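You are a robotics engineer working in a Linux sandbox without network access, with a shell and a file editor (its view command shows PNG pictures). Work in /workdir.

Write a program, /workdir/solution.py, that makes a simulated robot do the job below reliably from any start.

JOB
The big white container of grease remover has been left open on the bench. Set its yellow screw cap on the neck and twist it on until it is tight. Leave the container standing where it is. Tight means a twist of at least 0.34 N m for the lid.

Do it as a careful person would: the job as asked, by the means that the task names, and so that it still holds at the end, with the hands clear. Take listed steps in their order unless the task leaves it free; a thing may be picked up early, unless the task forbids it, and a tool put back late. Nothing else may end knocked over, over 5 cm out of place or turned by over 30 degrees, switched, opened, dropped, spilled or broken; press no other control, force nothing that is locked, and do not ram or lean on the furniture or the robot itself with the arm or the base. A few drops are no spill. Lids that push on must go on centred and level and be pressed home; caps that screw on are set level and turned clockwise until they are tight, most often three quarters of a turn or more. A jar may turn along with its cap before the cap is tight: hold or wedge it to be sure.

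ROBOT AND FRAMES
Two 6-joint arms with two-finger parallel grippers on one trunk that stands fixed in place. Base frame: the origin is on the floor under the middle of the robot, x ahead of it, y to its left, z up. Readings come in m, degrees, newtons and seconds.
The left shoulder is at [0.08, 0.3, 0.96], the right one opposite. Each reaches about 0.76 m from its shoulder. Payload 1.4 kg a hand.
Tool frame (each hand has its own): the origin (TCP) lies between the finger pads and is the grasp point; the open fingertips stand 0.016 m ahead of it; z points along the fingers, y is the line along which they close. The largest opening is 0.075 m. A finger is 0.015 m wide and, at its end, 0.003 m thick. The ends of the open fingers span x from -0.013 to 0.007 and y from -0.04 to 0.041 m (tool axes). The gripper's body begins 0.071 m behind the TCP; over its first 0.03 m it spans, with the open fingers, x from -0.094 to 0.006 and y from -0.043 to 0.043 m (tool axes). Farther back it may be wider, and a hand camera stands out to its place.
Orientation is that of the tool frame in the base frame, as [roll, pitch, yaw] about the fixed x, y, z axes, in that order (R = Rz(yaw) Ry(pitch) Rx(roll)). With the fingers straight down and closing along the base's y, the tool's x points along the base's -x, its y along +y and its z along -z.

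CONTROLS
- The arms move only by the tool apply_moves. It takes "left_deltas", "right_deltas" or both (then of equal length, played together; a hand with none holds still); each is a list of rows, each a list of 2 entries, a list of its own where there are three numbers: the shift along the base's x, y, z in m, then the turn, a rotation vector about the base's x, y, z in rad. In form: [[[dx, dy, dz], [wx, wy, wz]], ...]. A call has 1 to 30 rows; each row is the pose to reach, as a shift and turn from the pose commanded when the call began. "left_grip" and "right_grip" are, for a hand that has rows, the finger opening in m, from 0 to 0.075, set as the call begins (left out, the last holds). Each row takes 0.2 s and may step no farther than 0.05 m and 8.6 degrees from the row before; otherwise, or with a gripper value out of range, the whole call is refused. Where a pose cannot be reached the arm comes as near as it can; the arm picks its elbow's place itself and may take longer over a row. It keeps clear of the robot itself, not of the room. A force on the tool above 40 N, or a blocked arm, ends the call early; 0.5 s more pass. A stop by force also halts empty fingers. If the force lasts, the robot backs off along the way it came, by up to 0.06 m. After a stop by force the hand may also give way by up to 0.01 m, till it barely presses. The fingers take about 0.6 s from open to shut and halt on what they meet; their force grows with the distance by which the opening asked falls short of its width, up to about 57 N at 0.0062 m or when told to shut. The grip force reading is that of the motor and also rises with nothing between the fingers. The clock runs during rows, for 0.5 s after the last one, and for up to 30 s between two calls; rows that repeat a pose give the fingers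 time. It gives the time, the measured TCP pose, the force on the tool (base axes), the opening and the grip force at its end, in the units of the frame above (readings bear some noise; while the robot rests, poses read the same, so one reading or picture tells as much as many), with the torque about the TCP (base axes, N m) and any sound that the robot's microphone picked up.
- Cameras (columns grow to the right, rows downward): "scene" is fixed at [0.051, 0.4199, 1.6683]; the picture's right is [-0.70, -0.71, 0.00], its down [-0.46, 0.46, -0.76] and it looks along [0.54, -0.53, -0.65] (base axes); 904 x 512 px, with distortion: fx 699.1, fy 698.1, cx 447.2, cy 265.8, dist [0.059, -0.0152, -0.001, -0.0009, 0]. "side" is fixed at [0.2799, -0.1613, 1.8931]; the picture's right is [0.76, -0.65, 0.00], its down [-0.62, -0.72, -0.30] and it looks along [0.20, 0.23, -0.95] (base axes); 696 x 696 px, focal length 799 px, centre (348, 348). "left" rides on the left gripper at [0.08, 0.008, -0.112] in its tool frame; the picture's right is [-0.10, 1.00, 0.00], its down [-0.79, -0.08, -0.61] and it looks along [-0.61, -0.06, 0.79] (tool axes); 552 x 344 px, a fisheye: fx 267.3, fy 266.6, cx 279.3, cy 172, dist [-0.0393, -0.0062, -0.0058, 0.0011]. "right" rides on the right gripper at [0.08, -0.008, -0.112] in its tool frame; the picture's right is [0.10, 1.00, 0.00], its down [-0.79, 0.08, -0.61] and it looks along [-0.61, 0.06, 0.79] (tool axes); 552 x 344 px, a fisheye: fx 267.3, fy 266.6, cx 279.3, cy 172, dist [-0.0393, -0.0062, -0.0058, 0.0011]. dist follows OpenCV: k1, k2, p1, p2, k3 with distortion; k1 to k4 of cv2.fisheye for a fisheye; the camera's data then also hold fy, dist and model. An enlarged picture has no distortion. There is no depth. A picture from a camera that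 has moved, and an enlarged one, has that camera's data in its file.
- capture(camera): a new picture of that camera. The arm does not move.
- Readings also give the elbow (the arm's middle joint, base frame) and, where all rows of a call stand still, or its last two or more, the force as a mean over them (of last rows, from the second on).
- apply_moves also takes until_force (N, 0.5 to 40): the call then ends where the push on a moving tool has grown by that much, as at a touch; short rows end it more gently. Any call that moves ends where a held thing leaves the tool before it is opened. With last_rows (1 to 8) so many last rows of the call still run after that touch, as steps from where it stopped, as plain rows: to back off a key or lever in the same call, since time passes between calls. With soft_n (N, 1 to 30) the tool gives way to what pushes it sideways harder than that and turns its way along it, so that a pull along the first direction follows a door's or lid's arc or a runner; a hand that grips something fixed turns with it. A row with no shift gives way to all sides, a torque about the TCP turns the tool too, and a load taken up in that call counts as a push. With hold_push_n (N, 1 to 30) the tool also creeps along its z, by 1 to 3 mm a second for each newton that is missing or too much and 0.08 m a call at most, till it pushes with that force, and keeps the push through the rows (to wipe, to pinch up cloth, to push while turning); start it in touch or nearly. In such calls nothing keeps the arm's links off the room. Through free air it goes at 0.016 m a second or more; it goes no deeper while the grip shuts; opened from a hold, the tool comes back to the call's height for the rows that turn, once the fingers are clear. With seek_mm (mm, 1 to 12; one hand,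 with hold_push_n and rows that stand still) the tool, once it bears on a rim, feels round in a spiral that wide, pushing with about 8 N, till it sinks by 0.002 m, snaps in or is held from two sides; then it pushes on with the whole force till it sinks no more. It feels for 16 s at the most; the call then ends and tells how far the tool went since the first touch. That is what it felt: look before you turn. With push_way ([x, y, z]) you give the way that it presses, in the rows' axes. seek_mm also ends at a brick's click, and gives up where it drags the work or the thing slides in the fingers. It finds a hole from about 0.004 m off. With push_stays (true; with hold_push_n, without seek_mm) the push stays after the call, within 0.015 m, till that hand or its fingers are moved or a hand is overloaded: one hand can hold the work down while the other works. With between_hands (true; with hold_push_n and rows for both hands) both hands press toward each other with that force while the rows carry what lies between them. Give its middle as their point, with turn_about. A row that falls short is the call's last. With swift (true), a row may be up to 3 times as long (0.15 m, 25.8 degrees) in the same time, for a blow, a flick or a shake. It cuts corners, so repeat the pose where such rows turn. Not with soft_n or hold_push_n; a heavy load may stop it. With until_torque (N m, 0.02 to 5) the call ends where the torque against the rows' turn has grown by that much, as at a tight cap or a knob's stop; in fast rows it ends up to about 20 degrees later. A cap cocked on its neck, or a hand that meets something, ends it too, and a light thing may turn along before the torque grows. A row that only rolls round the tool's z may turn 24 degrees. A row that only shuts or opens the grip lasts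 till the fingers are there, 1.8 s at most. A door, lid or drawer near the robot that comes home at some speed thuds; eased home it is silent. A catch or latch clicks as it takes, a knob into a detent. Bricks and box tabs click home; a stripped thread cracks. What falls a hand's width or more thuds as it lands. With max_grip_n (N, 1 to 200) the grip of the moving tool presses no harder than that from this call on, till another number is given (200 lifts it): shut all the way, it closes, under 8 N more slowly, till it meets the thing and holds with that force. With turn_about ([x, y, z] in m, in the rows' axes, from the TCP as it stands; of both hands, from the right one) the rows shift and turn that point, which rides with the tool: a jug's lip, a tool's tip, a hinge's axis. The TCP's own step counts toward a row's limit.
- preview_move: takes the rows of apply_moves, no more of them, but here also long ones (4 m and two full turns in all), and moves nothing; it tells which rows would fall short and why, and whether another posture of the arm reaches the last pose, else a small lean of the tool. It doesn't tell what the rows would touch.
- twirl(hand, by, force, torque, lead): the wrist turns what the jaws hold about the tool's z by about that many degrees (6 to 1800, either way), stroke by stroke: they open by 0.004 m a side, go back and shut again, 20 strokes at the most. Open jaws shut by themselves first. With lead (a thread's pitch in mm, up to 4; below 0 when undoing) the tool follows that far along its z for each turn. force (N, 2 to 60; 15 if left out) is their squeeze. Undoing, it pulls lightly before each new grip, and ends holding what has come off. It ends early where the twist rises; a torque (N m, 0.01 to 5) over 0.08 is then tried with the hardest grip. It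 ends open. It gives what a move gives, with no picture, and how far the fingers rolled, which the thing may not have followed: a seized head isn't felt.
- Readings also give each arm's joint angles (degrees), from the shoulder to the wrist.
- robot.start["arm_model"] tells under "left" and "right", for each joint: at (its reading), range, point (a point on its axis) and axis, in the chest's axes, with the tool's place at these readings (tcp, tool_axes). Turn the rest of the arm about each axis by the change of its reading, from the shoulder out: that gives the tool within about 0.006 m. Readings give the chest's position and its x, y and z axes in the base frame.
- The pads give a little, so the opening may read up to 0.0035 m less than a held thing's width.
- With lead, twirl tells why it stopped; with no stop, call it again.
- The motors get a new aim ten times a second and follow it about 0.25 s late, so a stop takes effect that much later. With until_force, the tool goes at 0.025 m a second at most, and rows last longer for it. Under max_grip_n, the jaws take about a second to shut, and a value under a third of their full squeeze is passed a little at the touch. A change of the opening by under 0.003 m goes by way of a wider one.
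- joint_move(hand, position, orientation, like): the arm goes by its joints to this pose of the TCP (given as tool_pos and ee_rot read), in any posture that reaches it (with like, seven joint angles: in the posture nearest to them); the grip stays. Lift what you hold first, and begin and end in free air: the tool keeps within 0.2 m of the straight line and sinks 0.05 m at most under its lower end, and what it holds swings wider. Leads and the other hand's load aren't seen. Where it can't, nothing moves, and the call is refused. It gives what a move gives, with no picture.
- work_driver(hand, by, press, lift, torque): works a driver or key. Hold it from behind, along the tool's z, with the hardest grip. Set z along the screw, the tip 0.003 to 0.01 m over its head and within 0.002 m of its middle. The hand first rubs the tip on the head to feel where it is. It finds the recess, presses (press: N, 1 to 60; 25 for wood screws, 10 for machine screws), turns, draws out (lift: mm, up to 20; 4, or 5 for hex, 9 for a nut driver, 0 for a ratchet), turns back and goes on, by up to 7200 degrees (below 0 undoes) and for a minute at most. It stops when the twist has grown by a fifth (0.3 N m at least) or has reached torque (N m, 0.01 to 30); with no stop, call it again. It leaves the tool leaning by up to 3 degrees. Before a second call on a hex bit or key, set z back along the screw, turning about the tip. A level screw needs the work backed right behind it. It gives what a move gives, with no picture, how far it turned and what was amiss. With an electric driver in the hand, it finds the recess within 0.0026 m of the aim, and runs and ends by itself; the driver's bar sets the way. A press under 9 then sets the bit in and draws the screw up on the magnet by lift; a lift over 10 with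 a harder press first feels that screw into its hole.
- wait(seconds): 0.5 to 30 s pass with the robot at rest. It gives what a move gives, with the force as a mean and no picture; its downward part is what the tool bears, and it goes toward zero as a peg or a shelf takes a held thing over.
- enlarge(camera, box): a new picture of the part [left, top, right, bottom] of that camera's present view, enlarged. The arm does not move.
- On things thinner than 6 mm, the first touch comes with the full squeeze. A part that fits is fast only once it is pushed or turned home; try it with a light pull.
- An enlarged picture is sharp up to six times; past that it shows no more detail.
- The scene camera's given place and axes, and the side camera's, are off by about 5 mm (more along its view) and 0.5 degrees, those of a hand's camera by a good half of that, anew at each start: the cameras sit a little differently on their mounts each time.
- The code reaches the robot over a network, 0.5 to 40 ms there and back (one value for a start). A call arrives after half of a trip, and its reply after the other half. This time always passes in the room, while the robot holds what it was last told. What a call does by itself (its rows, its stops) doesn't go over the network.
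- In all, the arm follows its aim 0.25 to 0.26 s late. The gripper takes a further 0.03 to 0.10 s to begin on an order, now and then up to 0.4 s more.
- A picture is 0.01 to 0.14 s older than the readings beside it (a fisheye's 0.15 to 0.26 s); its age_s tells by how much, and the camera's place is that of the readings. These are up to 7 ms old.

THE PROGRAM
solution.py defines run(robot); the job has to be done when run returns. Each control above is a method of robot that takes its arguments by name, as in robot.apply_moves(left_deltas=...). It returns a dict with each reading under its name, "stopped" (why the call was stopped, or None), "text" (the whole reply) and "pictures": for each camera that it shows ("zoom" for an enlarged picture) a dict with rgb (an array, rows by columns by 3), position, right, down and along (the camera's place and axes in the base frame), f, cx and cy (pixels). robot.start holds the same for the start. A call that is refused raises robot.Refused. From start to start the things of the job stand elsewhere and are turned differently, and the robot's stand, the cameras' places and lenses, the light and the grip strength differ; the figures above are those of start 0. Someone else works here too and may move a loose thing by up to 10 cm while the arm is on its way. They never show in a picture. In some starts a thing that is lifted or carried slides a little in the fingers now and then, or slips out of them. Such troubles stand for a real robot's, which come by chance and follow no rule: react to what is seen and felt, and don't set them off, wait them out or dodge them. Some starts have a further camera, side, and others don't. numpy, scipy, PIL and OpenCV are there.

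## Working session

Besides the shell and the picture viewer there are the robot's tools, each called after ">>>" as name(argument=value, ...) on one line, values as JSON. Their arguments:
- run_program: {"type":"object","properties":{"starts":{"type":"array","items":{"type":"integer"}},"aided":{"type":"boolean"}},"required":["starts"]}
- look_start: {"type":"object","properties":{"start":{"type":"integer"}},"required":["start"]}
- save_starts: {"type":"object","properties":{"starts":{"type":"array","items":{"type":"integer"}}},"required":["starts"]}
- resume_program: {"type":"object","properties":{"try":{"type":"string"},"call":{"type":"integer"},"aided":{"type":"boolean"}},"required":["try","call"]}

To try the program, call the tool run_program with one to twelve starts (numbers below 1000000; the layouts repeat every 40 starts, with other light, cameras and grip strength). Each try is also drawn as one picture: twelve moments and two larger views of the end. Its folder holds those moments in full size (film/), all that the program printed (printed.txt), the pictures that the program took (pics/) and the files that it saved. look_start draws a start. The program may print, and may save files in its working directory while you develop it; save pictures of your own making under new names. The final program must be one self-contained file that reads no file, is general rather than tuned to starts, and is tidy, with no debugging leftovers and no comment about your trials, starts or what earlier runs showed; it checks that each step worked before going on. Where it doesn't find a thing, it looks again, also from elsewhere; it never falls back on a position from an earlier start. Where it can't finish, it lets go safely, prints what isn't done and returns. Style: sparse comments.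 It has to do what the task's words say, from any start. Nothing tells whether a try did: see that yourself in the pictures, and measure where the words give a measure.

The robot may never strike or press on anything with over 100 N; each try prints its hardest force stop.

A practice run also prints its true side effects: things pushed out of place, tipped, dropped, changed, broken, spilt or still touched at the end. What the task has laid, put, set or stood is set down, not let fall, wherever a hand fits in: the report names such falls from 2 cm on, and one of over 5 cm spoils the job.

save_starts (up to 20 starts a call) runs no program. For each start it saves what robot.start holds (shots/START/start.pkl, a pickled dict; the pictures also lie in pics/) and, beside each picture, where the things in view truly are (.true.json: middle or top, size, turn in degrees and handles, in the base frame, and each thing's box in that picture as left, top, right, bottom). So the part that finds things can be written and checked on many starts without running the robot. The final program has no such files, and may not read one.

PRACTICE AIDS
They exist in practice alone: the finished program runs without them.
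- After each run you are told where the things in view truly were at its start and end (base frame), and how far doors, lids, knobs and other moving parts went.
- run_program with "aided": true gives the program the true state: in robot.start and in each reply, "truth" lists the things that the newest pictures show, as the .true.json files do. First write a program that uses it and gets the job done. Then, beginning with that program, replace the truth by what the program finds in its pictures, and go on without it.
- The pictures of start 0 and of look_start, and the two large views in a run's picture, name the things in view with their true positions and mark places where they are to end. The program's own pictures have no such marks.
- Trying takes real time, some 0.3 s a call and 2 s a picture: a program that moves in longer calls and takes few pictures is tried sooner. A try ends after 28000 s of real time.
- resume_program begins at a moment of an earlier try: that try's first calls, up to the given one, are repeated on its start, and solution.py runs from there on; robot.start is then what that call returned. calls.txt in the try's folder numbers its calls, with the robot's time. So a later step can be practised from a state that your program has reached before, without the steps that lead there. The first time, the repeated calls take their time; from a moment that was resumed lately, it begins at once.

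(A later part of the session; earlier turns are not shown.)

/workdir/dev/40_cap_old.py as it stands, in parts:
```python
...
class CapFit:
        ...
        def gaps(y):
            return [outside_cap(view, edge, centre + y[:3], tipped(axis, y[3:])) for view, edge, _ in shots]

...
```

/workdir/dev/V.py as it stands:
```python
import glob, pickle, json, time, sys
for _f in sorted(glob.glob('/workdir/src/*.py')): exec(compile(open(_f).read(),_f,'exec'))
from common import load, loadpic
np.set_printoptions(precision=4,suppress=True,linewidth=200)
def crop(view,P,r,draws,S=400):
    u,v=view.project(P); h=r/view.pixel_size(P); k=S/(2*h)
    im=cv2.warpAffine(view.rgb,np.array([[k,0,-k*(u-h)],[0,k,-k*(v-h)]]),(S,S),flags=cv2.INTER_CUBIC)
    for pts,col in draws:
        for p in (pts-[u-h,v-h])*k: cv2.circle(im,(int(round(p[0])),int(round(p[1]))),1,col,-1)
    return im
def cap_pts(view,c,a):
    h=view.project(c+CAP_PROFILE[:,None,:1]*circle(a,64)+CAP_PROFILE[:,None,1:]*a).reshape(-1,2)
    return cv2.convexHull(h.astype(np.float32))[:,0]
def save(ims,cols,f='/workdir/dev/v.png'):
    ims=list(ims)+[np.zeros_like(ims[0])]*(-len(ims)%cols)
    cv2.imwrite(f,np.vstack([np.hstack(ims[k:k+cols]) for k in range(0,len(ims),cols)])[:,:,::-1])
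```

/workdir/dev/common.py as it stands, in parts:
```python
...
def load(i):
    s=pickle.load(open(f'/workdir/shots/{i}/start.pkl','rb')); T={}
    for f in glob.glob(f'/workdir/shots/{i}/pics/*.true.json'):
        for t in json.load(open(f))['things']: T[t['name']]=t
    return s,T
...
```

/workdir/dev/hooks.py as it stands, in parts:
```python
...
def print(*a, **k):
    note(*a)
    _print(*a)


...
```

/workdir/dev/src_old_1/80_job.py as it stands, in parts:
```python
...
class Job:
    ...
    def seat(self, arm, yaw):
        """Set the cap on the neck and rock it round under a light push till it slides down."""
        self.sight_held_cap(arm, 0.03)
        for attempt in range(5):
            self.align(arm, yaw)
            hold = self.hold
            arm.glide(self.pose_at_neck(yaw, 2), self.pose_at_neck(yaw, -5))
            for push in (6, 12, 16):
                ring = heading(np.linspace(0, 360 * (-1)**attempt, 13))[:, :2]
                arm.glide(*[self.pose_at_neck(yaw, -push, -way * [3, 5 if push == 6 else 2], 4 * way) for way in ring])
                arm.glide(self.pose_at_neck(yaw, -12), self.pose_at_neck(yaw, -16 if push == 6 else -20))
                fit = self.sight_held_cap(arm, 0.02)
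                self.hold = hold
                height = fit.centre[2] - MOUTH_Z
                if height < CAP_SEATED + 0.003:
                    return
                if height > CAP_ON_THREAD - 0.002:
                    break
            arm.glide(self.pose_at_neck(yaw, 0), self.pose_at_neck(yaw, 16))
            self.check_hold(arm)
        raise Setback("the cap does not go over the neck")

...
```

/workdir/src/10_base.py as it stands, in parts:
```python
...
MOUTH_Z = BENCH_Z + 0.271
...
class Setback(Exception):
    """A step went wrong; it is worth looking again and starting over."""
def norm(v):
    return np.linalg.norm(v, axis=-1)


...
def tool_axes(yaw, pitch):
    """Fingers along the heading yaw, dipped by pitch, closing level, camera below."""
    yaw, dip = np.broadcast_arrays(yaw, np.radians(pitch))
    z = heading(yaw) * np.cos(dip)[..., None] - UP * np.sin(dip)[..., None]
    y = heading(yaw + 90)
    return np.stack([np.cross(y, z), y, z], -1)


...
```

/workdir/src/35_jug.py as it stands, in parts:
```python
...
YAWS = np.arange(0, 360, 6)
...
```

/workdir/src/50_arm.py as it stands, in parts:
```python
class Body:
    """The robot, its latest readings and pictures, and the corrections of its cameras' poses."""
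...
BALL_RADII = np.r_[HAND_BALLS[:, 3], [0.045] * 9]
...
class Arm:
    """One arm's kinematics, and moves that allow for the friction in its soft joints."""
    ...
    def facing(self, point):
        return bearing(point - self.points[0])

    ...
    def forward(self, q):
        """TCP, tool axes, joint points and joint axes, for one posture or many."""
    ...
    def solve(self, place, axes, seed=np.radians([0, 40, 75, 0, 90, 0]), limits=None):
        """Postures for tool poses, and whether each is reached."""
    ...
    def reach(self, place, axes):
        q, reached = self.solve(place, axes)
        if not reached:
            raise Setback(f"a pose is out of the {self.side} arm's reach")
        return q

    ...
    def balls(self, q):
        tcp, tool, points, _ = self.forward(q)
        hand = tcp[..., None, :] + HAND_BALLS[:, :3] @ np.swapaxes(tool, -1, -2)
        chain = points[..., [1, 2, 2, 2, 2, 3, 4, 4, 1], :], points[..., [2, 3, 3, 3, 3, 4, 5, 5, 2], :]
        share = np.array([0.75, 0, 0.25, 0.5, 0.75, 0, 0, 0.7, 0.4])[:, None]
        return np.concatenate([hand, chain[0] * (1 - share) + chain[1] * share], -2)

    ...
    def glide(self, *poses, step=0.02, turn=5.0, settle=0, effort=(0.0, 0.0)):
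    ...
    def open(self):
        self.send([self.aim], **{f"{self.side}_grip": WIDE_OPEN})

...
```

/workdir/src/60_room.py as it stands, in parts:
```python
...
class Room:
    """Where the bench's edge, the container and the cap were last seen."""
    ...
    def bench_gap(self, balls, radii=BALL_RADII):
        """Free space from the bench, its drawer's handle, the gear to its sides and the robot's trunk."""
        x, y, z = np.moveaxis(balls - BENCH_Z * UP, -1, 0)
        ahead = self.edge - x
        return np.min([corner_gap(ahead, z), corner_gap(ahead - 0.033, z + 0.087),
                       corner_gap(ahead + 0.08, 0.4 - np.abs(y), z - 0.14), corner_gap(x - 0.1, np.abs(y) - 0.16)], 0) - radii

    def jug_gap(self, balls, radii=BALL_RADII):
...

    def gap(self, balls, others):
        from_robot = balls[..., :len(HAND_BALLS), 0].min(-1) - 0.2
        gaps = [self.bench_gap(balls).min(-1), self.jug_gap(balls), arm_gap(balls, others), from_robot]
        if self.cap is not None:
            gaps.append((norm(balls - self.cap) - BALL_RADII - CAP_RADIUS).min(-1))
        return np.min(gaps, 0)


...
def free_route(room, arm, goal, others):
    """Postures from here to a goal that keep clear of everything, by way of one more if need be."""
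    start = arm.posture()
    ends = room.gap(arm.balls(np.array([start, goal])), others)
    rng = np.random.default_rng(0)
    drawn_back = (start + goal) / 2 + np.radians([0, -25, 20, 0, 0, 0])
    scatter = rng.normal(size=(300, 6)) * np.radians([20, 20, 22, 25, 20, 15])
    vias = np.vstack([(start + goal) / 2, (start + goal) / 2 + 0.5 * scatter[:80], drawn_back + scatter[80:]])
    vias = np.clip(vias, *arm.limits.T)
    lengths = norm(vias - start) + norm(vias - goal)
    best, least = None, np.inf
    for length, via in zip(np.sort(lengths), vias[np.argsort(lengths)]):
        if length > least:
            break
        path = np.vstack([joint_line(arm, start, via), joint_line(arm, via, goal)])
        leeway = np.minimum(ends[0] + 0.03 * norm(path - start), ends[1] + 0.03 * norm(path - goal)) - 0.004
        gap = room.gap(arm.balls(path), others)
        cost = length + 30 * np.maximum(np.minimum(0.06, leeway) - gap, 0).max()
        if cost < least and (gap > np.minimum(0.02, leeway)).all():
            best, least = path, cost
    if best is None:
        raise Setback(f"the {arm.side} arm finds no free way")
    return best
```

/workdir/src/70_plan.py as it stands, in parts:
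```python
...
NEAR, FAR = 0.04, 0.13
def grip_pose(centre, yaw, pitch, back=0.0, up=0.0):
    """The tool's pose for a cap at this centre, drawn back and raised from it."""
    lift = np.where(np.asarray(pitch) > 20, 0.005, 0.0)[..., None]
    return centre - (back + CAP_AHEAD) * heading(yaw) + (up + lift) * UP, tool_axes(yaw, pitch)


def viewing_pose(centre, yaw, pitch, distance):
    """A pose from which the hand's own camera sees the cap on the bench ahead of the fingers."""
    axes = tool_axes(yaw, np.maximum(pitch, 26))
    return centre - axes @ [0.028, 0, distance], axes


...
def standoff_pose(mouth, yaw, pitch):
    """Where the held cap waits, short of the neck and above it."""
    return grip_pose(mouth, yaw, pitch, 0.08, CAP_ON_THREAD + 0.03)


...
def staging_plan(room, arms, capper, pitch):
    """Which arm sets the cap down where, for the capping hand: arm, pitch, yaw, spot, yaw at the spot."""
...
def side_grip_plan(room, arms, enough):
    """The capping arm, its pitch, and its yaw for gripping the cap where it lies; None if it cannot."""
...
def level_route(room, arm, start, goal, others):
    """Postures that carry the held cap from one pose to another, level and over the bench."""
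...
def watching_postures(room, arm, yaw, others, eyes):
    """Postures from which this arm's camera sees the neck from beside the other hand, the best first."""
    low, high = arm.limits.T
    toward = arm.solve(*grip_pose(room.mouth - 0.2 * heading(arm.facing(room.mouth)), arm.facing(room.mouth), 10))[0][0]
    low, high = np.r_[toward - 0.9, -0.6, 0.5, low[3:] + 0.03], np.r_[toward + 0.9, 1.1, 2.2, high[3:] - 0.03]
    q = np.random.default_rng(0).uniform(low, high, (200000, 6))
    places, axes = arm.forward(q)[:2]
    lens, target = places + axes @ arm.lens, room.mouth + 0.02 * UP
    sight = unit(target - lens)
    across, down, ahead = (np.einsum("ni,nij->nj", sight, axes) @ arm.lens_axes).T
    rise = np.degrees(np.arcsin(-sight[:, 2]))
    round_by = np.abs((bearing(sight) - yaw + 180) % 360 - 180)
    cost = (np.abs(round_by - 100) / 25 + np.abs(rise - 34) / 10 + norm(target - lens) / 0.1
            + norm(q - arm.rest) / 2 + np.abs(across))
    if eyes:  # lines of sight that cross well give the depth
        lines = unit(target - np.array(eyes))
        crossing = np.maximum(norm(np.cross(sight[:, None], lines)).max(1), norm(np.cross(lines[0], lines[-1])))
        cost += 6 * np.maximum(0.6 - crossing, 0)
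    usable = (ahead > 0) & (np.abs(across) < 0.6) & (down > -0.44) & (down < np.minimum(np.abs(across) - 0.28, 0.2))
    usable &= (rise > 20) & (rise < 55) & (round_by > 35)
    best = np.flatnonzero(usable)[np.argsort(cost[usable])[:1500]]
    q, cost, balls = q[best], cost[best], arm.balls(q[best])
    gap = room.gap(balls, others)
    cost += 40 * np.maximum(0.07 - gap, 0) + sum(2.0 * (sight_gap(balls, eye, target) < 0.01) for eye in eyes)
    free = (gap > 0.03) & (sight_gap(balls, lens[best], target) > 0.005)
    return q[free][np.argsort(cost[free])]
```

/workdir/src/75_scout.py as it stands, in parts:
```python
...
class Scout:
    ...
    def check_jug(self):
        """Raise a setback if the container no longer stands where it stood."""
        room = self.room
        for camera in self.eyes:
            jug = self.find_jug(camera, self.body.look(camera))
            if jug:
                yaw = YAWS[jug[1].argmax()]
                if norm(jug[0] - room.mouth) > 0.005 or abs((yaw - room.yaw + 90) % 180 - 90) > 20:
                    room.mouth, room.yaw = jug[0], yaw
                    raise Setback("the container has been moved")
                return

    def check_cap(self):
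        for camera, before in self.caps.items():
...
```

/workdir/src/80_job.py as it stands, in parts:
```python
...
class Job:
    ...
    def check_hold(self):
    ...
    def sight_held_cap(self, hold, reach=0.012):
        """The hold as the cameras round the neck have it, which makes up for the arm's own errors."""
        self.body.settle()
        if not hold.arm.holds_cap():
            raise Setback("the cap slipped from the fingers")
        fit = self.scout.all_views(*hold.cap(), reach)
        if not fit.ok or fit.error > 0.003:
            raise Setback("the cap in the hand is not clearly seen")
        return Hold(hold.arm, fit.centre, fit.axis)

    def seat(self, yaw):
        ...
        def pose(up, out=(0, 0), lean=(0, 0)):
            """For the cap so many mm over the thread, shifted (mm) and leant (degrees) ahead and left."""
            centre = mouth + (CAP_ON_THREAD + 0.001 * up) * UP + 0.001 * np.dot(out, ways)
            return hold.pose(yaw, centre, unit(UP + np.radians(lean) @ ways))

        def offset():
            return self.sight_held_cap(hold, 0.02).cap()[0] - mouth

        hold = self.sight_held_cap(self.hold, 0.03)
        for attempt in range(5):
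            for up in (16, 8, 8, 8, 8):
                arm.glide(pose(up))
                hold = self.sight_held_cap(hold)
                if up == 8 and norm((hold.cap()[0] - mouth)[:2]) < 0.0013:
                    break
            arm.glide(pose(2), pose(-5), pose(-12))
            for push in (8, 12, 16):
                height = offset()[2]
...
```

```bash
cd /workdir && awk '/plan right 8 -18/,/plan right 8 -10/' runs/042_start87/log.txt | cut -c1-190; ls runs/042_start87/pics | sed -n 1,140p | grep png | tr '\n' ' '; cat dev/pics.py
```

```text
  > plan right 8 -18.035511488967426
t58 l n1 [0.3986 0.3009 0.8859] [-0.  89.6 -0.4] F[0 0 0] Mz-0.02 w0.0 lid [0.538 -0.188 0.811] y-116.0 t0 jug[0.641 -0.022] y16.0 t0  
t65 l n30 [0.6777 0.2023 1.175 ] [-70.5  13.9  60.3] F[ 0 -1 -1] Mz0.02 w0.0 lid [0.538 -0.188 0.811] y-116.0 t0 jug[0.641 -0.022] y16.0 t0  
t68 l n10 [0.6431 0.1753 1.2871] [  97.3 -171.9   77.5] F[-6 -1 -2] Mz0.05 w0.0 lid [0.538 -0.188 0.811] y-116.0 t0 jug[0.641 -0.022] y16.0 t0  
  > jug scene 0.44 [ 0.65  -0.015  1.071] 84 False
  > neck scene [ 0.6479 -0.0145  1.0707] [-0.0014 -0.001   1.    ] 0.89
Setback: the container has been moved.
t78 l n30 [0.561  0.2598 0.9506] [-37.1  50.6  -2.9] F[-1  0 -2] Mz0.01 w0.0 lid [0.538 -0.188 0.811] y-116.0 t0 jug[0.641 -0.022] y16.0 t0  
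t80 l n11 [0.3977 0.3001 0.8818] [ 0.3 89.9 -0.6] F[-1  1 -1] Mz-0.07 w0.0 lid [0.538 -0.188 0.811] y-116.0 t0 jug[0.641 -0.022] y16.0 t0  
t81 l n1 [0.3971 0.3005 0.8817] [ 0.2 89.9 -0.4] F[4 0 0] Mz-0.03 w74.9 lid [0.538 -0.188 0.811] y-116.0 t0 jug[0.641 -0.022] y16.0 t0  
  > jug scene 0.52 [ 0.65  -0.015  1.071] 18 False
  > neck scene [ 0.6477 -0.0143  1.0709] [-0.0014 -0.0011  1.    ] 0.86
  > survey 0.49200000000000016 [ 0.6477 -0.0142  1.071 ] 18 False [ 0.5488 -0.179   0.811 ] ['scene']
t87 r n7 [ 0.3988 -0.3014  0.8861] [ 0.2 89.2  0.4] F[-3 -1  0] Mz0.02 w74.5 lid [0.538 -0.188 0.811] y-116.0 t0 jug[0.641 -0.022] y16.0 t0  
  > plan left 5 -4.4199885510122385
t90 r n1 [ 0.3995 -0.3016  0.886 ] [ 0.1 89.5  0.1] F[-1  0  0] Mz0.04 w0.0 lid [0.538 -0.188 0.811] y-116.0 t0 jug[0.641 -0.022] y16.0 t0  
t96 r n23 [ 0.6071 -0.1874  1.3096] [ 55.1   9.7 -62.5] F[ 2 -1  1] Mz-0.06 w0.0 lid [0.538 -0.188 0.811] y-116.0 t0 jug[0.641 -0.022] y16.0 t0  
  > jug scene 0.51 [ 0.65  -0.015  1.071] 18 False
  > neck scene [ 0.6477 -0.0143  1.0709] [-0.0013 -0.001   1.    ] 0.87
  > neck right [ 0.6399 -0.0213  1.0867] [-0.0802  0.0019  0.9968] 0.7
  > neck right [ 0.648  -0.0128  1.07  ] [-0.0083 -0.0002  1.    ] 0.77
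t106 l n23 [ 0.4438 -0.1719  0.8958] [-4.4 26.2 -0.4] F[-1  4  0] Mz-0.08 w74.9 lid [0.538 -0.188 0.811] y-116.0 t0 jug[0.643 -0.027] y21.0 t0  
  > jug scene 0.53 [ 0.6525 -0.02    1.071 ] 18 False
  > neck scene [ 0.6496 -0.0195  1.0712] [-0.0011 -0.001   1.    ] 0.89
Setback: the container has been moved.
t114 l n23 [0.3989 0.3022 0.8843] [-0.1 89.3 -0.2] F[ 7 -1 -1] Mz0.03 w74.9 lid [0.538 -0.188 0.811] y-116.0 t0 jug[0.643 -0.027] y21.0 t0  
t119 r n24 [ 0.3964 -0.3005  0.8812] [ 0.4 90.6  0.2] F[-6  0  0] Mz0.06 w0.0 lid [0.538 -0.188 0.811] y-116.0 t0 jug[0.643 -0.027] y21.0 t0  
t121 r n1 [ 0.3959 -0.3     0.8816] [ 0.5 90.7  0.3] F[0 0 1] Mz-0.04 w74.9 lid [0.538 -0.188 0.811] y-116.0 t0 jug[0.643 -0.027] y21.0 t0  
  > jug scene 0.51 [ 0.6525 -0.02    1.071 ] 18 False
  > neck scene [ 0.6496 -0.019   1.0713] [-0.001  -0.0011  1.    ] 0.89
  > survey 0.49200000000000016 [ 0.6499 -0.0194  1.071 ] 18 False [ 0.5488 -0.1796  0.811 ] ['scene']
  > plan right 8 -10.165634974354546
000_left.png 000_right.png 000_scene.png 000_side.png 001_scene.png 002_zoom.png 005_scene.png 007_zoom.png 008_scene.png 009_right.png 010_zoom.png 013_right.png 014_zoom.png 020_right.png 021_zoom.png 031_right.png 032_zoom.png 033_scene.png 034_zoom.png 038_right.png 039_zoom.png 046_scene.png 048_zoom.png 054_scene.png 056_zoom.png 061_scene.png 063_zoom.png 069_scene.png 071_zoom.png 072_right.png 073_zoom.png 074_zoom.png 077_scene.png 079_zoom.png 085_scene.png 087_zoom.png 091_scene.png 093_zoom.png 094_left.png 095_zoom.png 096_zoom.png 099_scene.png 101_zoom.png 102_scene.png 103_right.png 104_zoom.png 107_right.png 108_zoom.png 115_right.png 116_zoom.png 117_scene.png 118_zoom.png 121_right.png 122_zoom.png 123_zoom.png 126_zoom.png 131_right.png 132_zoom.png 134_scene.png 135_zoom.png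 138_right.png 139_zoom.png 148_scene.png 150_zoom.png 153_scene.png 155_zoom.png 161_scene.png 163_zoom.png 164_right.png 165_zoom.png import sys, glob, cv2, numpy as np
# pics.py cols height run:idx,idx ...
cols, H = int(sys.argv[1]), int(sys.argv[2]); ims=[]
for a in sys.argv[3:]:
    run, idx = a.split(':')
    for i in idx.split(','):
        f = glob.glob(f'/workdir/runs/{run}/{i}') if '.png' in i else glob.glob(f'/workdir/runs/{run}/pics/{int(i):03d}_*.png')
        im = cv2.imread(f[0]); k=H/im.shape[0]; im=cv2.resize(im,None,fx=k,fy=k,interpolation=cv2.INTER_AREA)[:H]
        cv2.putText(im, run[4:]+' '+f[0].split('/')[-1][:-4], (3,14), 0, .45, (0,0,255), 1); ims.append(im)
rows=[np.hstack(ims[k:k+cols]) for k in range(0,len(ims),cols)]; W=max(r.shape[1] for r in rows)
cv2.imwrite('/workdir/dev/v.png', np.vstack([np.pad(r,((0,0),(0,W-r.shape[1]),(0,0))) for r in rows]))
```

```bash
cd /workdir && python dev/pics.py 2 400 042_start87:46,69,77,91 && cat > dev/t32.py <<'E'
from V import *
log=lambda *a:None
class R: pass
Body.dev=lambda *a:None
s,T=load(7); r=R(); r.start=s; b=Body(r); A={k:Arm(b,k) for k in ('left','right')}
room=Room(); room.edge=.492; room.mouth=np.array([.6477,-.0142,1.071]); room.yaw=18; room.cap=np.array([.5488,-.179,.811])
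true=Room(); true.edge=.48; true.mouth=np.array([.641,-.022,1.071]); true.yaw=16
a=A['left']; o=A['right']
goal=a.reach(*viewing_pose(room.cap,-4.42,5,FAR))
path=free_route(room,a,goal,o.balls(o.solve(np.array([.607,-.187,1.31]),tool_axes(55.,10.))[0]))
for q in path:
    B=a.balls(q[None]); g=[true.jug_gap(B[:,k:k+1],BALL_RADII[k:k+1])[0] for k in range(len(BALL_RADII))]
    print(np.degrees(q).round(),a.forward(q)[0].round(3),room.jug_gap(B).round(3),np.min(g).round(3),np.argmin(g))
print(a.forward(goal)[2])
E
cd dev && python t32.py
```

```text
[ 3. 27. 92. 58. 92.  1.] [0.414 0.287 0.886] [0.183] 0.187 20
[ 6. 28. 90. 56. 95.  3.] [0.429 0.271 0.886] [0.159] 0.163 20
[ 9. 29. 89. 54. 97.  4.] [0.442 0.254 0.887] [0.135] 0.139 20
[13. 29. 88. 51. 99.  6.] [0.455 0.235 0.889] [0.113] 0.116 20
[ 16.  30.  86.  49. 102.   7.] [0.467 0.214 0.892] [0.092] 0.094 20
[ 19.  31.  85.  47. 104.   9.] [0.477 0.192 0.895] [0.072] 0.074 20
[ 22.  32.  84.  45. 107.  10.] [0.486 0.168 0.899] [0.056] 0.057 20
[ 26.  32.  82.  43. 109.  12.] [0.493 0.143 0.904] [0.062] 0.062 21
[ 29.  33.  81.  41. 112.  13.] [0.498 0.117 0.909] [0.045] 0.045 11
[ 32.  35.  80.  39. 114.  15.] [0.503 0.092 0.906] [0.031] 0.029 11
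[ 35.  36.  78.  36. 117.  17.] [0.506 0.067 0.904] [0.025] 0.021 11
[ 38.  38.  77.  33. 119.  19.] [0.508 0.04  0.902] [0.028] 0.023 3
[ 41.  40.  76.  31. 121.  21.] [0.507 0.014 0.9  ] [0.032] 0.025 3
[ 44.  42.  75.  28. 124.  23.] [ 0.504 -0.013  0.899] [0.028] 0.024 0
[ 46.  43.  73.  25. 126.  24.] [ 0.499 -0.04   0.898] [0.03] 0.023 0
[ 49.  45.  72.  23. 129.  26.] [ 0.493 -0.067  0.896] [0.044] 0.036 0
[ 52.  47.  71.  20. 131.  28.] [ 0.484 -0.094  0.895] [0.061] 0.052 0
[ 55.  49.  70.  18. 134.  30.] [ 0.473 -0.12   0.895] [0.079] 0.07 0
[ 58.  50.  68.  15. 136.  32.] [ 0.46  -0.146  0.894] [0.1] 0.09 0
[ 61.  52.  67.  12. 139.  34.] [ 0.445 -0.171  0.893] [0.114] 0.104 0
[[ 0.0601  0.3     0.919 ]
 [ 0.0698  0.2825  0.9599]
 [ 0.1704  0.1003  1.1222]
 [ 0.2879 -0.1124  1.0547]
 [ 0.3274 -0.1839  1.0352]
 [ 0.3463 -0.1633  0.9901]]
```

View /workdir/dev/v.png

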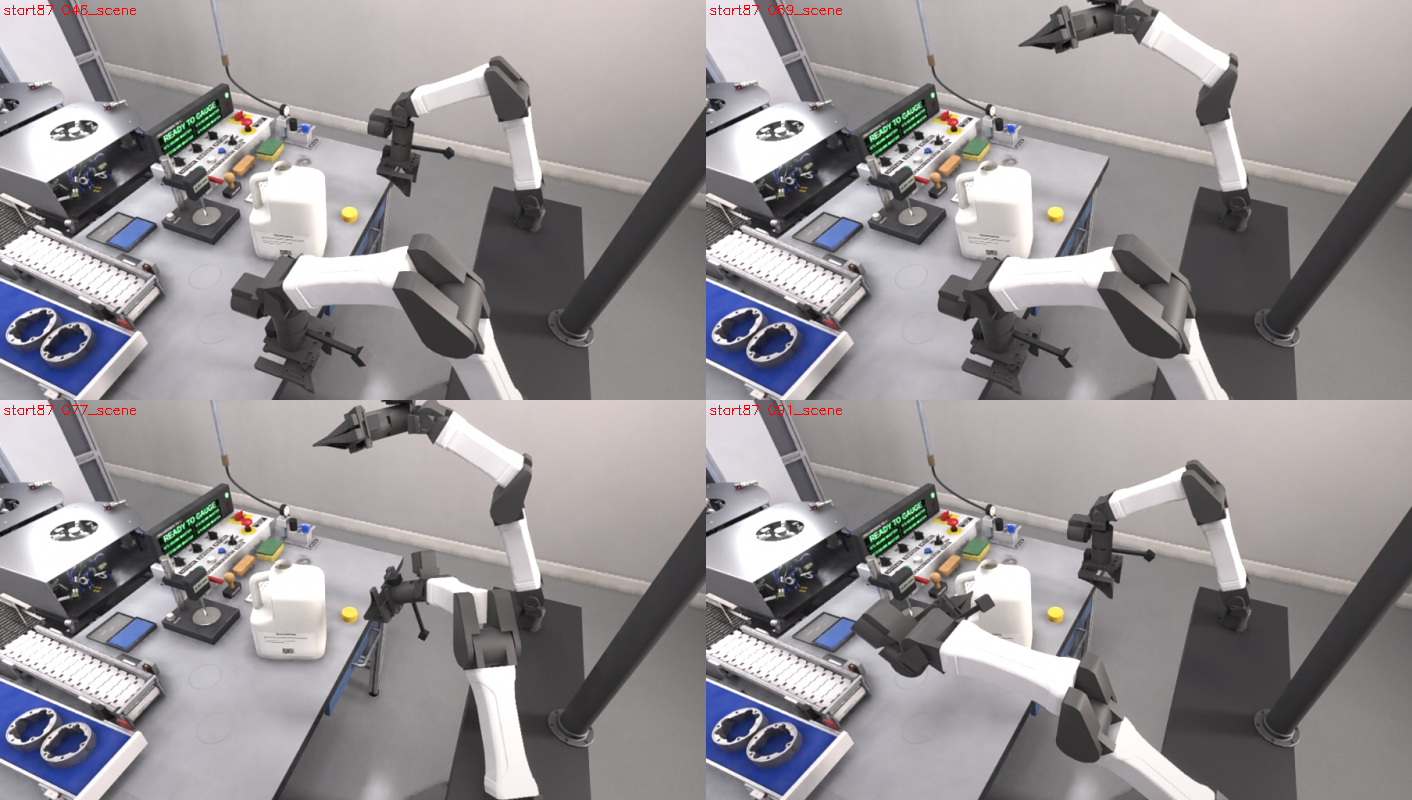

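```bash
cd /workdir && python - <<'E'
import sys
sys.path.insert(0,'dev'); from sub import sub
sub('src/60_room.py',
("    def gap(self, balls, others):\n","    def gaps(self, balls, others):\n        \"\"\"Free space from each kind of obstacle, a row for each.\"\"\"\n"),
("        return np.min(gaps, 0)\n","        return np.array(gaps)\n"),
("ends = room.gap(arm.balls(np.array([start, goal])), others)","ends = room.gaps(arm.balls(np.array([start, goal])), others)"),
("leeway = np.minimum(ends[0] + 0.03 * norm(path - start), ends[1] + 0.03 * norm(path - goal)) - 0.004","leeway = np.minimum(ends[:, :1] + 0.03 * norm(path - start), ends[:, 1:] + 0.03 * norm(path - goal)) - 0.004"),
("gap = room.gap(arm.balls(path), others)","gap = room.gaps(arm.balls(path), others)"))
sub('src/70_plan.py',("gap = room.gap(balls, others)","gap = room.gaps(balls, others).min(0)"))
sub('src/75_scout.py',("""            if jug:
                yaw = YAWS[jug[1].argmax()]
                if norm(jug[0] - room.mouth) > 0.005 or abs((yaw - room.yaw + 90) % 180 - 90) > 20:
                    room.mouth, room.yaw = jug[0], yaw
                    raise Setback("the container has been moved")
                return
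""","""            if jug:
                if norm(jug[0] - room.mouth) > 0.005:
                    room.mouth, room.yaw = jug[0], YAWS[jug[1].argmax()]
                    raise Setback("the container has been moved")
                return
"""))
sub('src/80_job.py',("fit.error > 0.003","fit.error > 0.0045"),
("""        hold = self.sight_held_cap(self.hold, 0.03)
""","""        hold = self.hold
        try:
            hold = self.sight_held_cap(hold, 0.03)
        except Setback:  # high over the neck, more cameras see it
            self.check_hold()
            arm.glide(pose(34))
            hold = self.sight_held_cap(hold, 0.03)
"""))
E
grep -n "room.gap(\|\.gap(" src/*.py; cat dev/t9.py; cat > dev/t33.py <<'E'
from V import *
from multiprocessing import Pool
log=lambda *a:None
class R: pass
Body.dev=lambda *a:None
def one(i):
    s,T=load(i); r=R(); r.start=s; b=Body(r); A={k:Arm(b,k) for k in ('left','right')}
    room=Room(); d=T.get('tool drawer'); room.edge=d['handles'][0][0]+.023 if d else .58; j=T['grease remover container']
    room.mouth=np.r_[j['centre'][:2],MOUTH_Z]; room.yaw=j['yaw']; room.cap=np.array(T['lid']['centre'])
    out=f'{i:2d}'; t=time.time()
    def route(arm,goal,ob,name):
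        p=free_route(room,arm,goal,ob); G=room.gaps(arm.balls(p),ob); return f' {name} n{len(p)} jug {G[1].min()*1e3:.0f}/{G[1,-1]*1e3:.0f} all {G.min()*1e3:.0f}'
    try:
        a,ph,y=side_grip_plan(room,list(A.values()),.085)
        if y is None:
            aa,tilt,y0,spot,y1=staging_plan(room,A.values(),a,ph); oo=A['left' if aa.side=='right' else 'right']
            out+=route(aa,aa.reach(*viewing_pose(room.cap,y0,tilt,FAR)),oo.balls(oo.rest),'stage')
            room.cap=spot+[.003,-.003,0]
        for k in (0,1):
            a,ph,y=side_grip_plan(room,list(A.values()),.055)
            if y is None: break
            other=A['left' if a.side=='right' else 'right']
            path=level_route(room,a,grip_pose(room.cap,y,ph,up=.11),standoff_pose(room.mouth,a.facing(room.mouth),ph),other.balls(other.rest))
            stroke = a.solve(*grip_pose(room.mouth, a.facing(room.mouth) + np.array([-30, 0, 30]), ph))[0]
            busy=a.balls(np.vstack([path[::3],stroke,a.solve(*viewing_pose(room.cap,y,ph,FAR))[0]]))
            W=watching_postures(room,other,a.facing(room.mouth),busy,[s['pictures'][c]['position'] for c in ('scene','side')]); 
            out+=' |'+a.side[0]+route(other,W[0],a.balls(a.rest),'watch')+route(a,a.reach(*viewing_pose(room.cap,y,ph,FAR)),other.balls(W[0]),'pick')
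            a.setbacks+=1
    except (Setback,IndexError,TypeError) as e: out+=' '+str(e)
    return out+f' {time.time()-t:.0f}s'
if __name__=='__main__':
    print('\n'.join(Pool(2).map(one,range(40))))
E
cd dev && python t33.py
```

```text
from V import *
log=lambda *a:None
class R: pass
Body.dev=lambda *a:None
for i in map(int,sys.argv[1:]) if len(sys.argv)>1 else range(40):
    s,T=load(i); r=R(); r.start=s; b=Body(r); A={k:Arm(b,k) for k in ('left','right')}; t=time.time()
    room=Room(); d=T.get('tool drawer'); room.edge=d['handles'][0][0]+.023 if d else .58; j=T['grease remover container']
    room.mouth=np.r_[j['centre'][:2],MOUTH_Z]; room.yaw=j['yaw']; room.cap=np.array(T['lid']['centre'])
    o=f'{i:2d}'; P={k:capping_plan(room,a) for k,a in A.items()}; o+=' '+' '.join(f'{k[0]}:{w:.0f}/{p}' for k,(w,p) in P.items())
    a,ph,y=side_grip_plan(room,list(A.values()),.085); other=A['left' if a.side=='right' else 'right']
    w,tp,f,l=turning_plan(room,a,.003); o+=f' {a.side[0]} turn p{tp} {f-l:.0f} direct {y is not None}'
    try:
        if y is None:
            aa,tilt,y0,spot,y1=staging_plan(room,A.values(),a,ph); o+=f' {aa.side[0]} p{tilt} {y0-aa.facing(room.cap):.0f} {room.cap[1]:.2f}->{spot[1]:.2f}'
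            oo=A['left' if aa.side=='right' else 'right']
            o+=f' r{len(level_route(room,aa,grip_pose(room.cap,y0,tilt,up=.03),grip_pose(spot,y1,tilt,up=.03),oo.balls(oo.rest)))}'
            room.cap=spot+[.005,-.004,0]; a,ph,y=side_grip_plan(room,list(A.values()),.055); other=A['left' if a.side=='right' else 'right']; o+=' '+a.side[0]
        path=level_route(room,a,grip_pose(room.cap,y,ph,up=.11),standoff_pose(room.mouth,a.facing(room.mouth),ph),other.balls(other.rest)); o+=f' route {len(path)}'
        stroke = a.solve(*grip_pose(room.mouth, a.facing(room.mouth) + np.array([-30, 0, 30]), ph))[0]
        busy=a.balls(np.vstack([path[::3],stroke,a.solve(*viewing_pose(room.cap,y,ph,FAR))[0]]))
        W=watching_postures(room,other,a.facing(room.mouth),busy,[s['pictures'][c]['position'] for c in ('side','scene')]); 
        p,Rr=other.forward(W[0])[:2]; L=p+Rr@other.lens; v=room.mouth+.02*UP-L
        o+=f' watch {len(W)} D{norm(v):.2f} el{np.degrees(np.arcsin(-unit(v)[2])):.0f} az{bearing(v)-a.facing(room.mouth):.0f} gap{room.gap(other.balls(W[0]),busy):.3f}'
        o+=f' {len(free_route(room,other,W[0],a.balls(a.rest)))}'
        rr=free_route(room,a,a.reach(*viewing_pose(room.cap,y,ph,FAR)),other.balls(W[0])); o+=f' view {len(rr)} gap{room.gap(a.balls(rr),other.balls(W[0])).min():.3f} minx{a.forward(rr)[0][:,0].min():.2f} minz{a.forward(rr)[0][:,2].min():.2f}'
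        for up in (0,):
            tp=turning_plan(room,a,.003)[1]; q=a.solve(*grip_pose(room.mouth+CAP_SEATED*UP,a.facing(room.mouth),tp,.09,.02)); o+=f' rfc {q[1]}'
    except (Setback,IndexError,TypeError) as e: o+=' '+str(e)
    print(o,round(time.time()-t,1),flush=True)
 0 stage n12 jug 101/101 all 68 |l watch n23 jug 186/263 all 85 pick n21 jug 55/81 all 21 |r watch n23 jug 62/85 all 62 pick n18 jug 93/93 all 24 4s
 1 stage n14 jug 59/95 all 55 |l watch n25 jug 155/173 all 71 pick n22 jug 59/91 all 59 |l watch n25 jug 155/173 all 71 pick n22 jug 59/91 all 59 5s
 2 |l watch n24 jug 118/182 all 86 pick n18 jug 67/97 all 36 |l watch n24 jug 118/182 all 86 pick n18 jug 67/97 all 36 3s
 3 stage n13 jug 61/96 all 61 |l watch n24 jug 233/291 all 61 pick n22 jug 78/155 all 61 |l watch n24 jug 233/291 all 61 pick n22 jug 78/155 all 61 5s
 4 stage n12 jug 131/131 all 74 |l watch n23 jug 111/153 all 81 pick n20 jug 128/146 all 33 |l watch n23 jug 111/153 all 81 pick n20 jug 128/146 all 33 6s
 5 stage n15 jug 98/98 all 48 |l watch n23 jug 108/153 all 81 pick n18 jug 139/153 all 33 |l watch n23 jug 108/153 all 81 pick n18 jug 139/153 all 33 5s
 6 stage n12 jug 98/98 all 69 |l watch n21 jug 138/201 all 85 pick n21 jug 68/91 all 39 |l watch n21 jug 138/201 all 85 pick n21 jug 68/91 all 39 5s
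 7 stage n14 jug 84/84 all 70 |r watch n20 jug 90/100 all 86 pick n18 jug 98/98 all 42 |l watch n24 jug 107/153 all 94 pick n20 jug 76/92 all -2 5s
 8 stage n13 jug 104/104 all 61 |l watch n24 jug 125/147 all 85 pick n21 jug 55/80 all 38 |l watch n24 jug 125/147 all 85 pick n21 jug 55/80 all 38 4s
 9 stage n10 jug 60/60 all 60 |r watch n22 jug 90/104 all 76 pick n22 jug 109/109 all 64 |r watch n22 jug 90/104 all 76 pick n22 jug 109/109 all 64 4s
10 stage n14 jug 55/62 all 55 |l watch n23 jug 109/148 all 81 pick n21 jug 78/95 all 51 |l watch n23 jug 109/148 all 81 pick n21 jug 78/95 all 51 5s
11 stage n15 jug 130/130 all 55 |l watch n24 jug 153/156 all 74 pick n20 jug 57/60 all 26 |l watch n24 jug 153/156 all 74 pick n20 jug 57/60 all 26 5s
12 stage n10 jug 80/80 all 80 |r watch n22 jug 93/151 all 77 pick n22 jug 92/92 all 75 |r watch n22 jug 93/151 all 77 pick n22 jug 92/92 all 75 5s
13 stage n10 jug 69/69 all 69 |r watch n19 jug 79/126 all 77 pick n22 jug 92/92 all 60 |l watch n22 jug 124/209 all 99 pick n19 jug 35/61 all 12 5s
14 |l watch n20 jug 161/229 all 92 pick n20 jug 57/87 all 10 |r watch n18 jug 70/126 all 70 pick n20 jug 102/102 all 35 3s
15 stage n10 jug 92/92 all 76 |l watch n22 jug 110/181 all 87 pick n18 jug 65/108 all 11 |l watch n22 jug 110/181 all 87 pick n18 jug 65/108 all 11 5s
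16 stage n12 jug 93/93 all 74 |l watch n21 jug 140/203 all 86 pick n19 jug 62/92 all 25 |l watch n21 jug 140/203 all 86 pick n19 jug 62/92 all 25 4s
17 stage n12 jug 84/84 all 75 |r watch n20 jug 67/97 all 67 pick n22 jug 93/102 all 60 |l watch n21 jug 117/218 all 96 pick n21 jug 41/66 all 18 9s
18 stage n12 jug 124/124 all 74 |l watch n23 jug 177/263 all 79 pick n18 jug 136/150 all 33 |l watch n23 jug 177/263 all 79 pick n18 jug 136/150 all 33 5s
19 stage n10 jug 114/114 all 88 |l watch n22 jug 118/184 all 98 pick n19 jug 62/76 all 21 |l watch n22 jug 118/184 all 98 pick n19 jug 62/76 all 21 10s
20 stage n14 jug 106/106 all 59 |l watch n26 jug 137/198 all 64 pick n17 jug 81/149 all 11 |l watch n26 jug 137/198 all 64 pick n17 jug 81/149 all 11 6s
21 stage n10 jug 115/115 all 64 |r watch n22 jug 95/109 all 78 pick n22 jug 115/115 all 62 |r watch n22 jug 95/109 all 78 pick n22 jug 115/115 all 62 4s
22 stage n12 jug 150/150 all 71 |l watch n22 jug 189/225 all 94 pick n17 jug 94/175 all 13 |l watch n22 jug 189/225 all 94 pick n17 jug 94/175 all 13 5s
23 stage n15 jug 93/93 all 68 |l watch n26 jug 139/200 all 64 pick n17 jug 90/142 all 13 |l watch n26 jug 139/200 all 64 pick n17 jug 90/142 all 13 6s
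24 stage n14 jug 92/92 all 67 |l watch n21 jug 136/196 all 78 pick n21 jug 33/75 all 21 |r watch n25 jug 59/99 all 59 pick n18 jug 99/99 all 24 5s
25 stage n14 jug 88/88 all 55 |l watch n23 jug 202/240 all 73 pick n20 jug 55/63 all 25 |l watch n23 jug 202/240 all 73 pick n20 jug 55/63 all 25 5s
26 stage n15 jug 60/82 all 60 |l watch n25 jug 167/191 all 66 pick n21 jug 59/119 all 51 |l watch n25 jug 167/191 all 66 pick n21 jug 59/119 all 51 4s
27 stage n16 jug 57/84 all 36 |l watch n25 jug 121/146 all 66 pick n20 jug 64/86 all 25 |l watch n25 jug 121/146 all 66 pick n20 jug 64/86 all 25 5s
28 stage n12 jug 95/95 all 73 |l watch n23 jug 204/295 all 95 pick n17 jug 79/128 all 26 |l watch n23 jug 204/295 all 95 pick n17 jug 79/128 all 26 5s
29 stage n14 jug 92/92 all 66 |l watch n23 jug 131/201 all 88 pick n21 jug 54/64 all 34 |l watch n23 jug 131/201 all 88 pick n21 jug 54/64 all 34 5s
30 stage n15 jug 46/59 all 46 |l watch n25 jug 145/176 all 62 pick n21 jug 54/86 all 51 |l watch n25 jug 145/176 all 62 pick n21 jug 54/86 all 51 5s
31 |l watch n22 jug 93/122 all 78 pick n20 jug 67/140 all 17 |l watch n22 jug 93/122 all 78 pick n20 jug 67/140 all 17 3s
32 stage n12 jug 93/93 all 72 |l watch n22 jug 95/129 all 82 pick n17 jug 78/140 all 13 |l watch n22 jug 95/129 all 82 pick n17 jug 78/140 all 13 5s
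33 stage n12 jug 82/82 all 70 |l watch n24 jug 157/172 all 89 pick n21 jug 62/89 all 19 |r watch n19 jug 69/127 all 69 pick n19 jug 109/109 all 54 4s
34 stage n12 jug 81/81 all 75 |l watch n23 jug 139/202 all 86 pick n21 jug 54/75 all 34 |l watch n23 jug 139/202 all 86 pick n21 jug 54/75 all 34 4s
35 stage n10 jug 134/134 all 84 |l watch n22 jug 96/123 all 85 pick n17 jug 77/134 all 10 |l watch n22 jug 96/123 all 85 pick n17 jug 77/134 all 10 5s
36 stage n12 jug 61/90 all 61 |l watch n25 jug 177/191 all 70 pick n21 jug 60/111 all 60 |l watch n25 jug 177/191 all 70 pick n21 jug 60/111 all 60 5s
37 stage n15 jug 111/111 all 58 |l watch n25 jug 146/179 all 66 pick n21 jug 62/92 all 51 |l watch n25 jug 146/179 all 66 pick n21 jug 62/92 all 51 4s
38 stage n12 jug 160/160 all 73 |l watch n23 jug 124/159 all 81 pick n16 jug 103/193 all 13 |l watch n23 jug 124/159 all 81 pick n16 jug 103/193 all 13 4s
39 stage n12 jug 90/90 all 76 |l watch n21 jug 120/194 all 83 pick n20 jug 58/124 all 0 |r watch n25 jug 88/89 all 73 pick n16 jug 118/118 all 35 3s
```

```bash
cd /workdir/dev && sed -e "s/jug {G\[1\].min()\*1e3:.0f}\/{G\[1,-1\]\*1e3:.0f} all {G.min()\*1e3:.0f}/{(G.min(1)*1e3).round().astype(int)}\/{(G[:,-1]*1e3).round().astype(int)}/" -e "s/range(40))/[7,13,14,15,20,22,24,35,39,0])/" t33.py > t34.py && python t34.py | sed -e 's/stage[^|]*//' -e 's/watch[^p]*//g'
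```

```text
 7 |r pick n18 [ 42  98 253  97  70]/[ 42  98 260  98  99] |l pick n20 [ -2  76 172  76  94]/[ -2  92 172 103  99] 5s
13 |r pick n22 [ 60  92 362 112  82]/[ 83  92 363 142  99] |l pick n19 [ 12  35 169  93  93]/[ 12  61 169 140  99] 5s
14 |l pick n20 [ 10  57 227  59  93]/[ 10  87 227 101  99] |r pick n20 [ 35 102 285  92  74]/[ 35 102 285  92  99] 3s
15 |l pick n18 [ 11  65 128 120  70]/[ 11 108 128 136  99] |l pick n18 [ 11  65 128 120  70]/[ 11 108 128 136  99] 6s
20 |l pick n17 [ 11  81 116 120  75]/[ 11 149 116 137  99] |l pick n17 [ 11  81 116 120  75]/[ 11 149 116 137  99] 6s
22 |l pick n17 [ 13  94 169 120  72]/[ 13 175 169 136  99] |l pick n17 [ 13  94 169 120  72]/[ 13 175 169 136  99] 5s
24 |l pick n21 [ 21  33 218  63  99]/[ 21  75 236 103  99] |r pick n18 [ 24  99 293  87  62]/[ 24  99 293  87  99] 5s
35 |l pick n17 [ 10  77 136 122  75]/[ 10 134 136 137  99] |l pick n17 [ 10  77 136 122  75]/[ 10 134 136 137  99] 5s
39 |l pick n20 [  0  58 168  62  95]/[  0 124 168 101  99] |r pick n16 [ 35 118 294 100  67]/[ 35 118 294 105  99] 3s
 0 |l pick n21 [ 21  55 275  57  98]/[ 21  81 275 103  99] |r pick n18 [ 24  93 279  87  62]/[ 24  93 281  87  99] 3s
```

```bash
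cd /workdir/dev && python - <<'E'
import re
s=open('t33.py').read()
s=s.replace("return f' {name} n{len(p)} jug {G[1].min()*1e3:.0f}/{G[1,-1]*1e3:.0f} all {G.min()*1e3:.0f}'","B=arm.balls(goal); g=room.bench_gap(B); k=g.argmin(); return f' {name} ball {k} {B[k].round(3)} edge {room.edge:.2f} {g[k]*1e3:.0f}' if name=='pick' else ''").replace("range(40))","[7,14,20,35,39])")
open('t34.py','w').write(s)
E
python t34.py
```

```text
 7 |r pick ball 16 [ 0.152 -0.23   1.178] edge 0.48 42 |l pick ball 14 [0.139 0.178 1.113] edge 0.48 -2 5s
14 |l pick ball 15 [0.15  0.183 1.191] edge 0.48 10 |r pick ball 16 [ 0.153 -0.22   1.175] edge 0.48 35 3s
20 |l pick ball 14 [0.15  0.185 1.113] edge 0.53 11 |l pick ball 14 [0.15  0.185 1.113] edge 0.53 11 6s
35 |l pick ball 14 [0.149 0.185 1.113] edge 0.53 10 |l pick ball 14 [0.149 0.185 1.113] edge 0.53 10 5s
39 |l pick ball 14 [0.135 0.188 1.122] edge 0.48 0 |r pick ball 15 [ 0.133 -0.232  1.212] edge 0.48 35 3s
```

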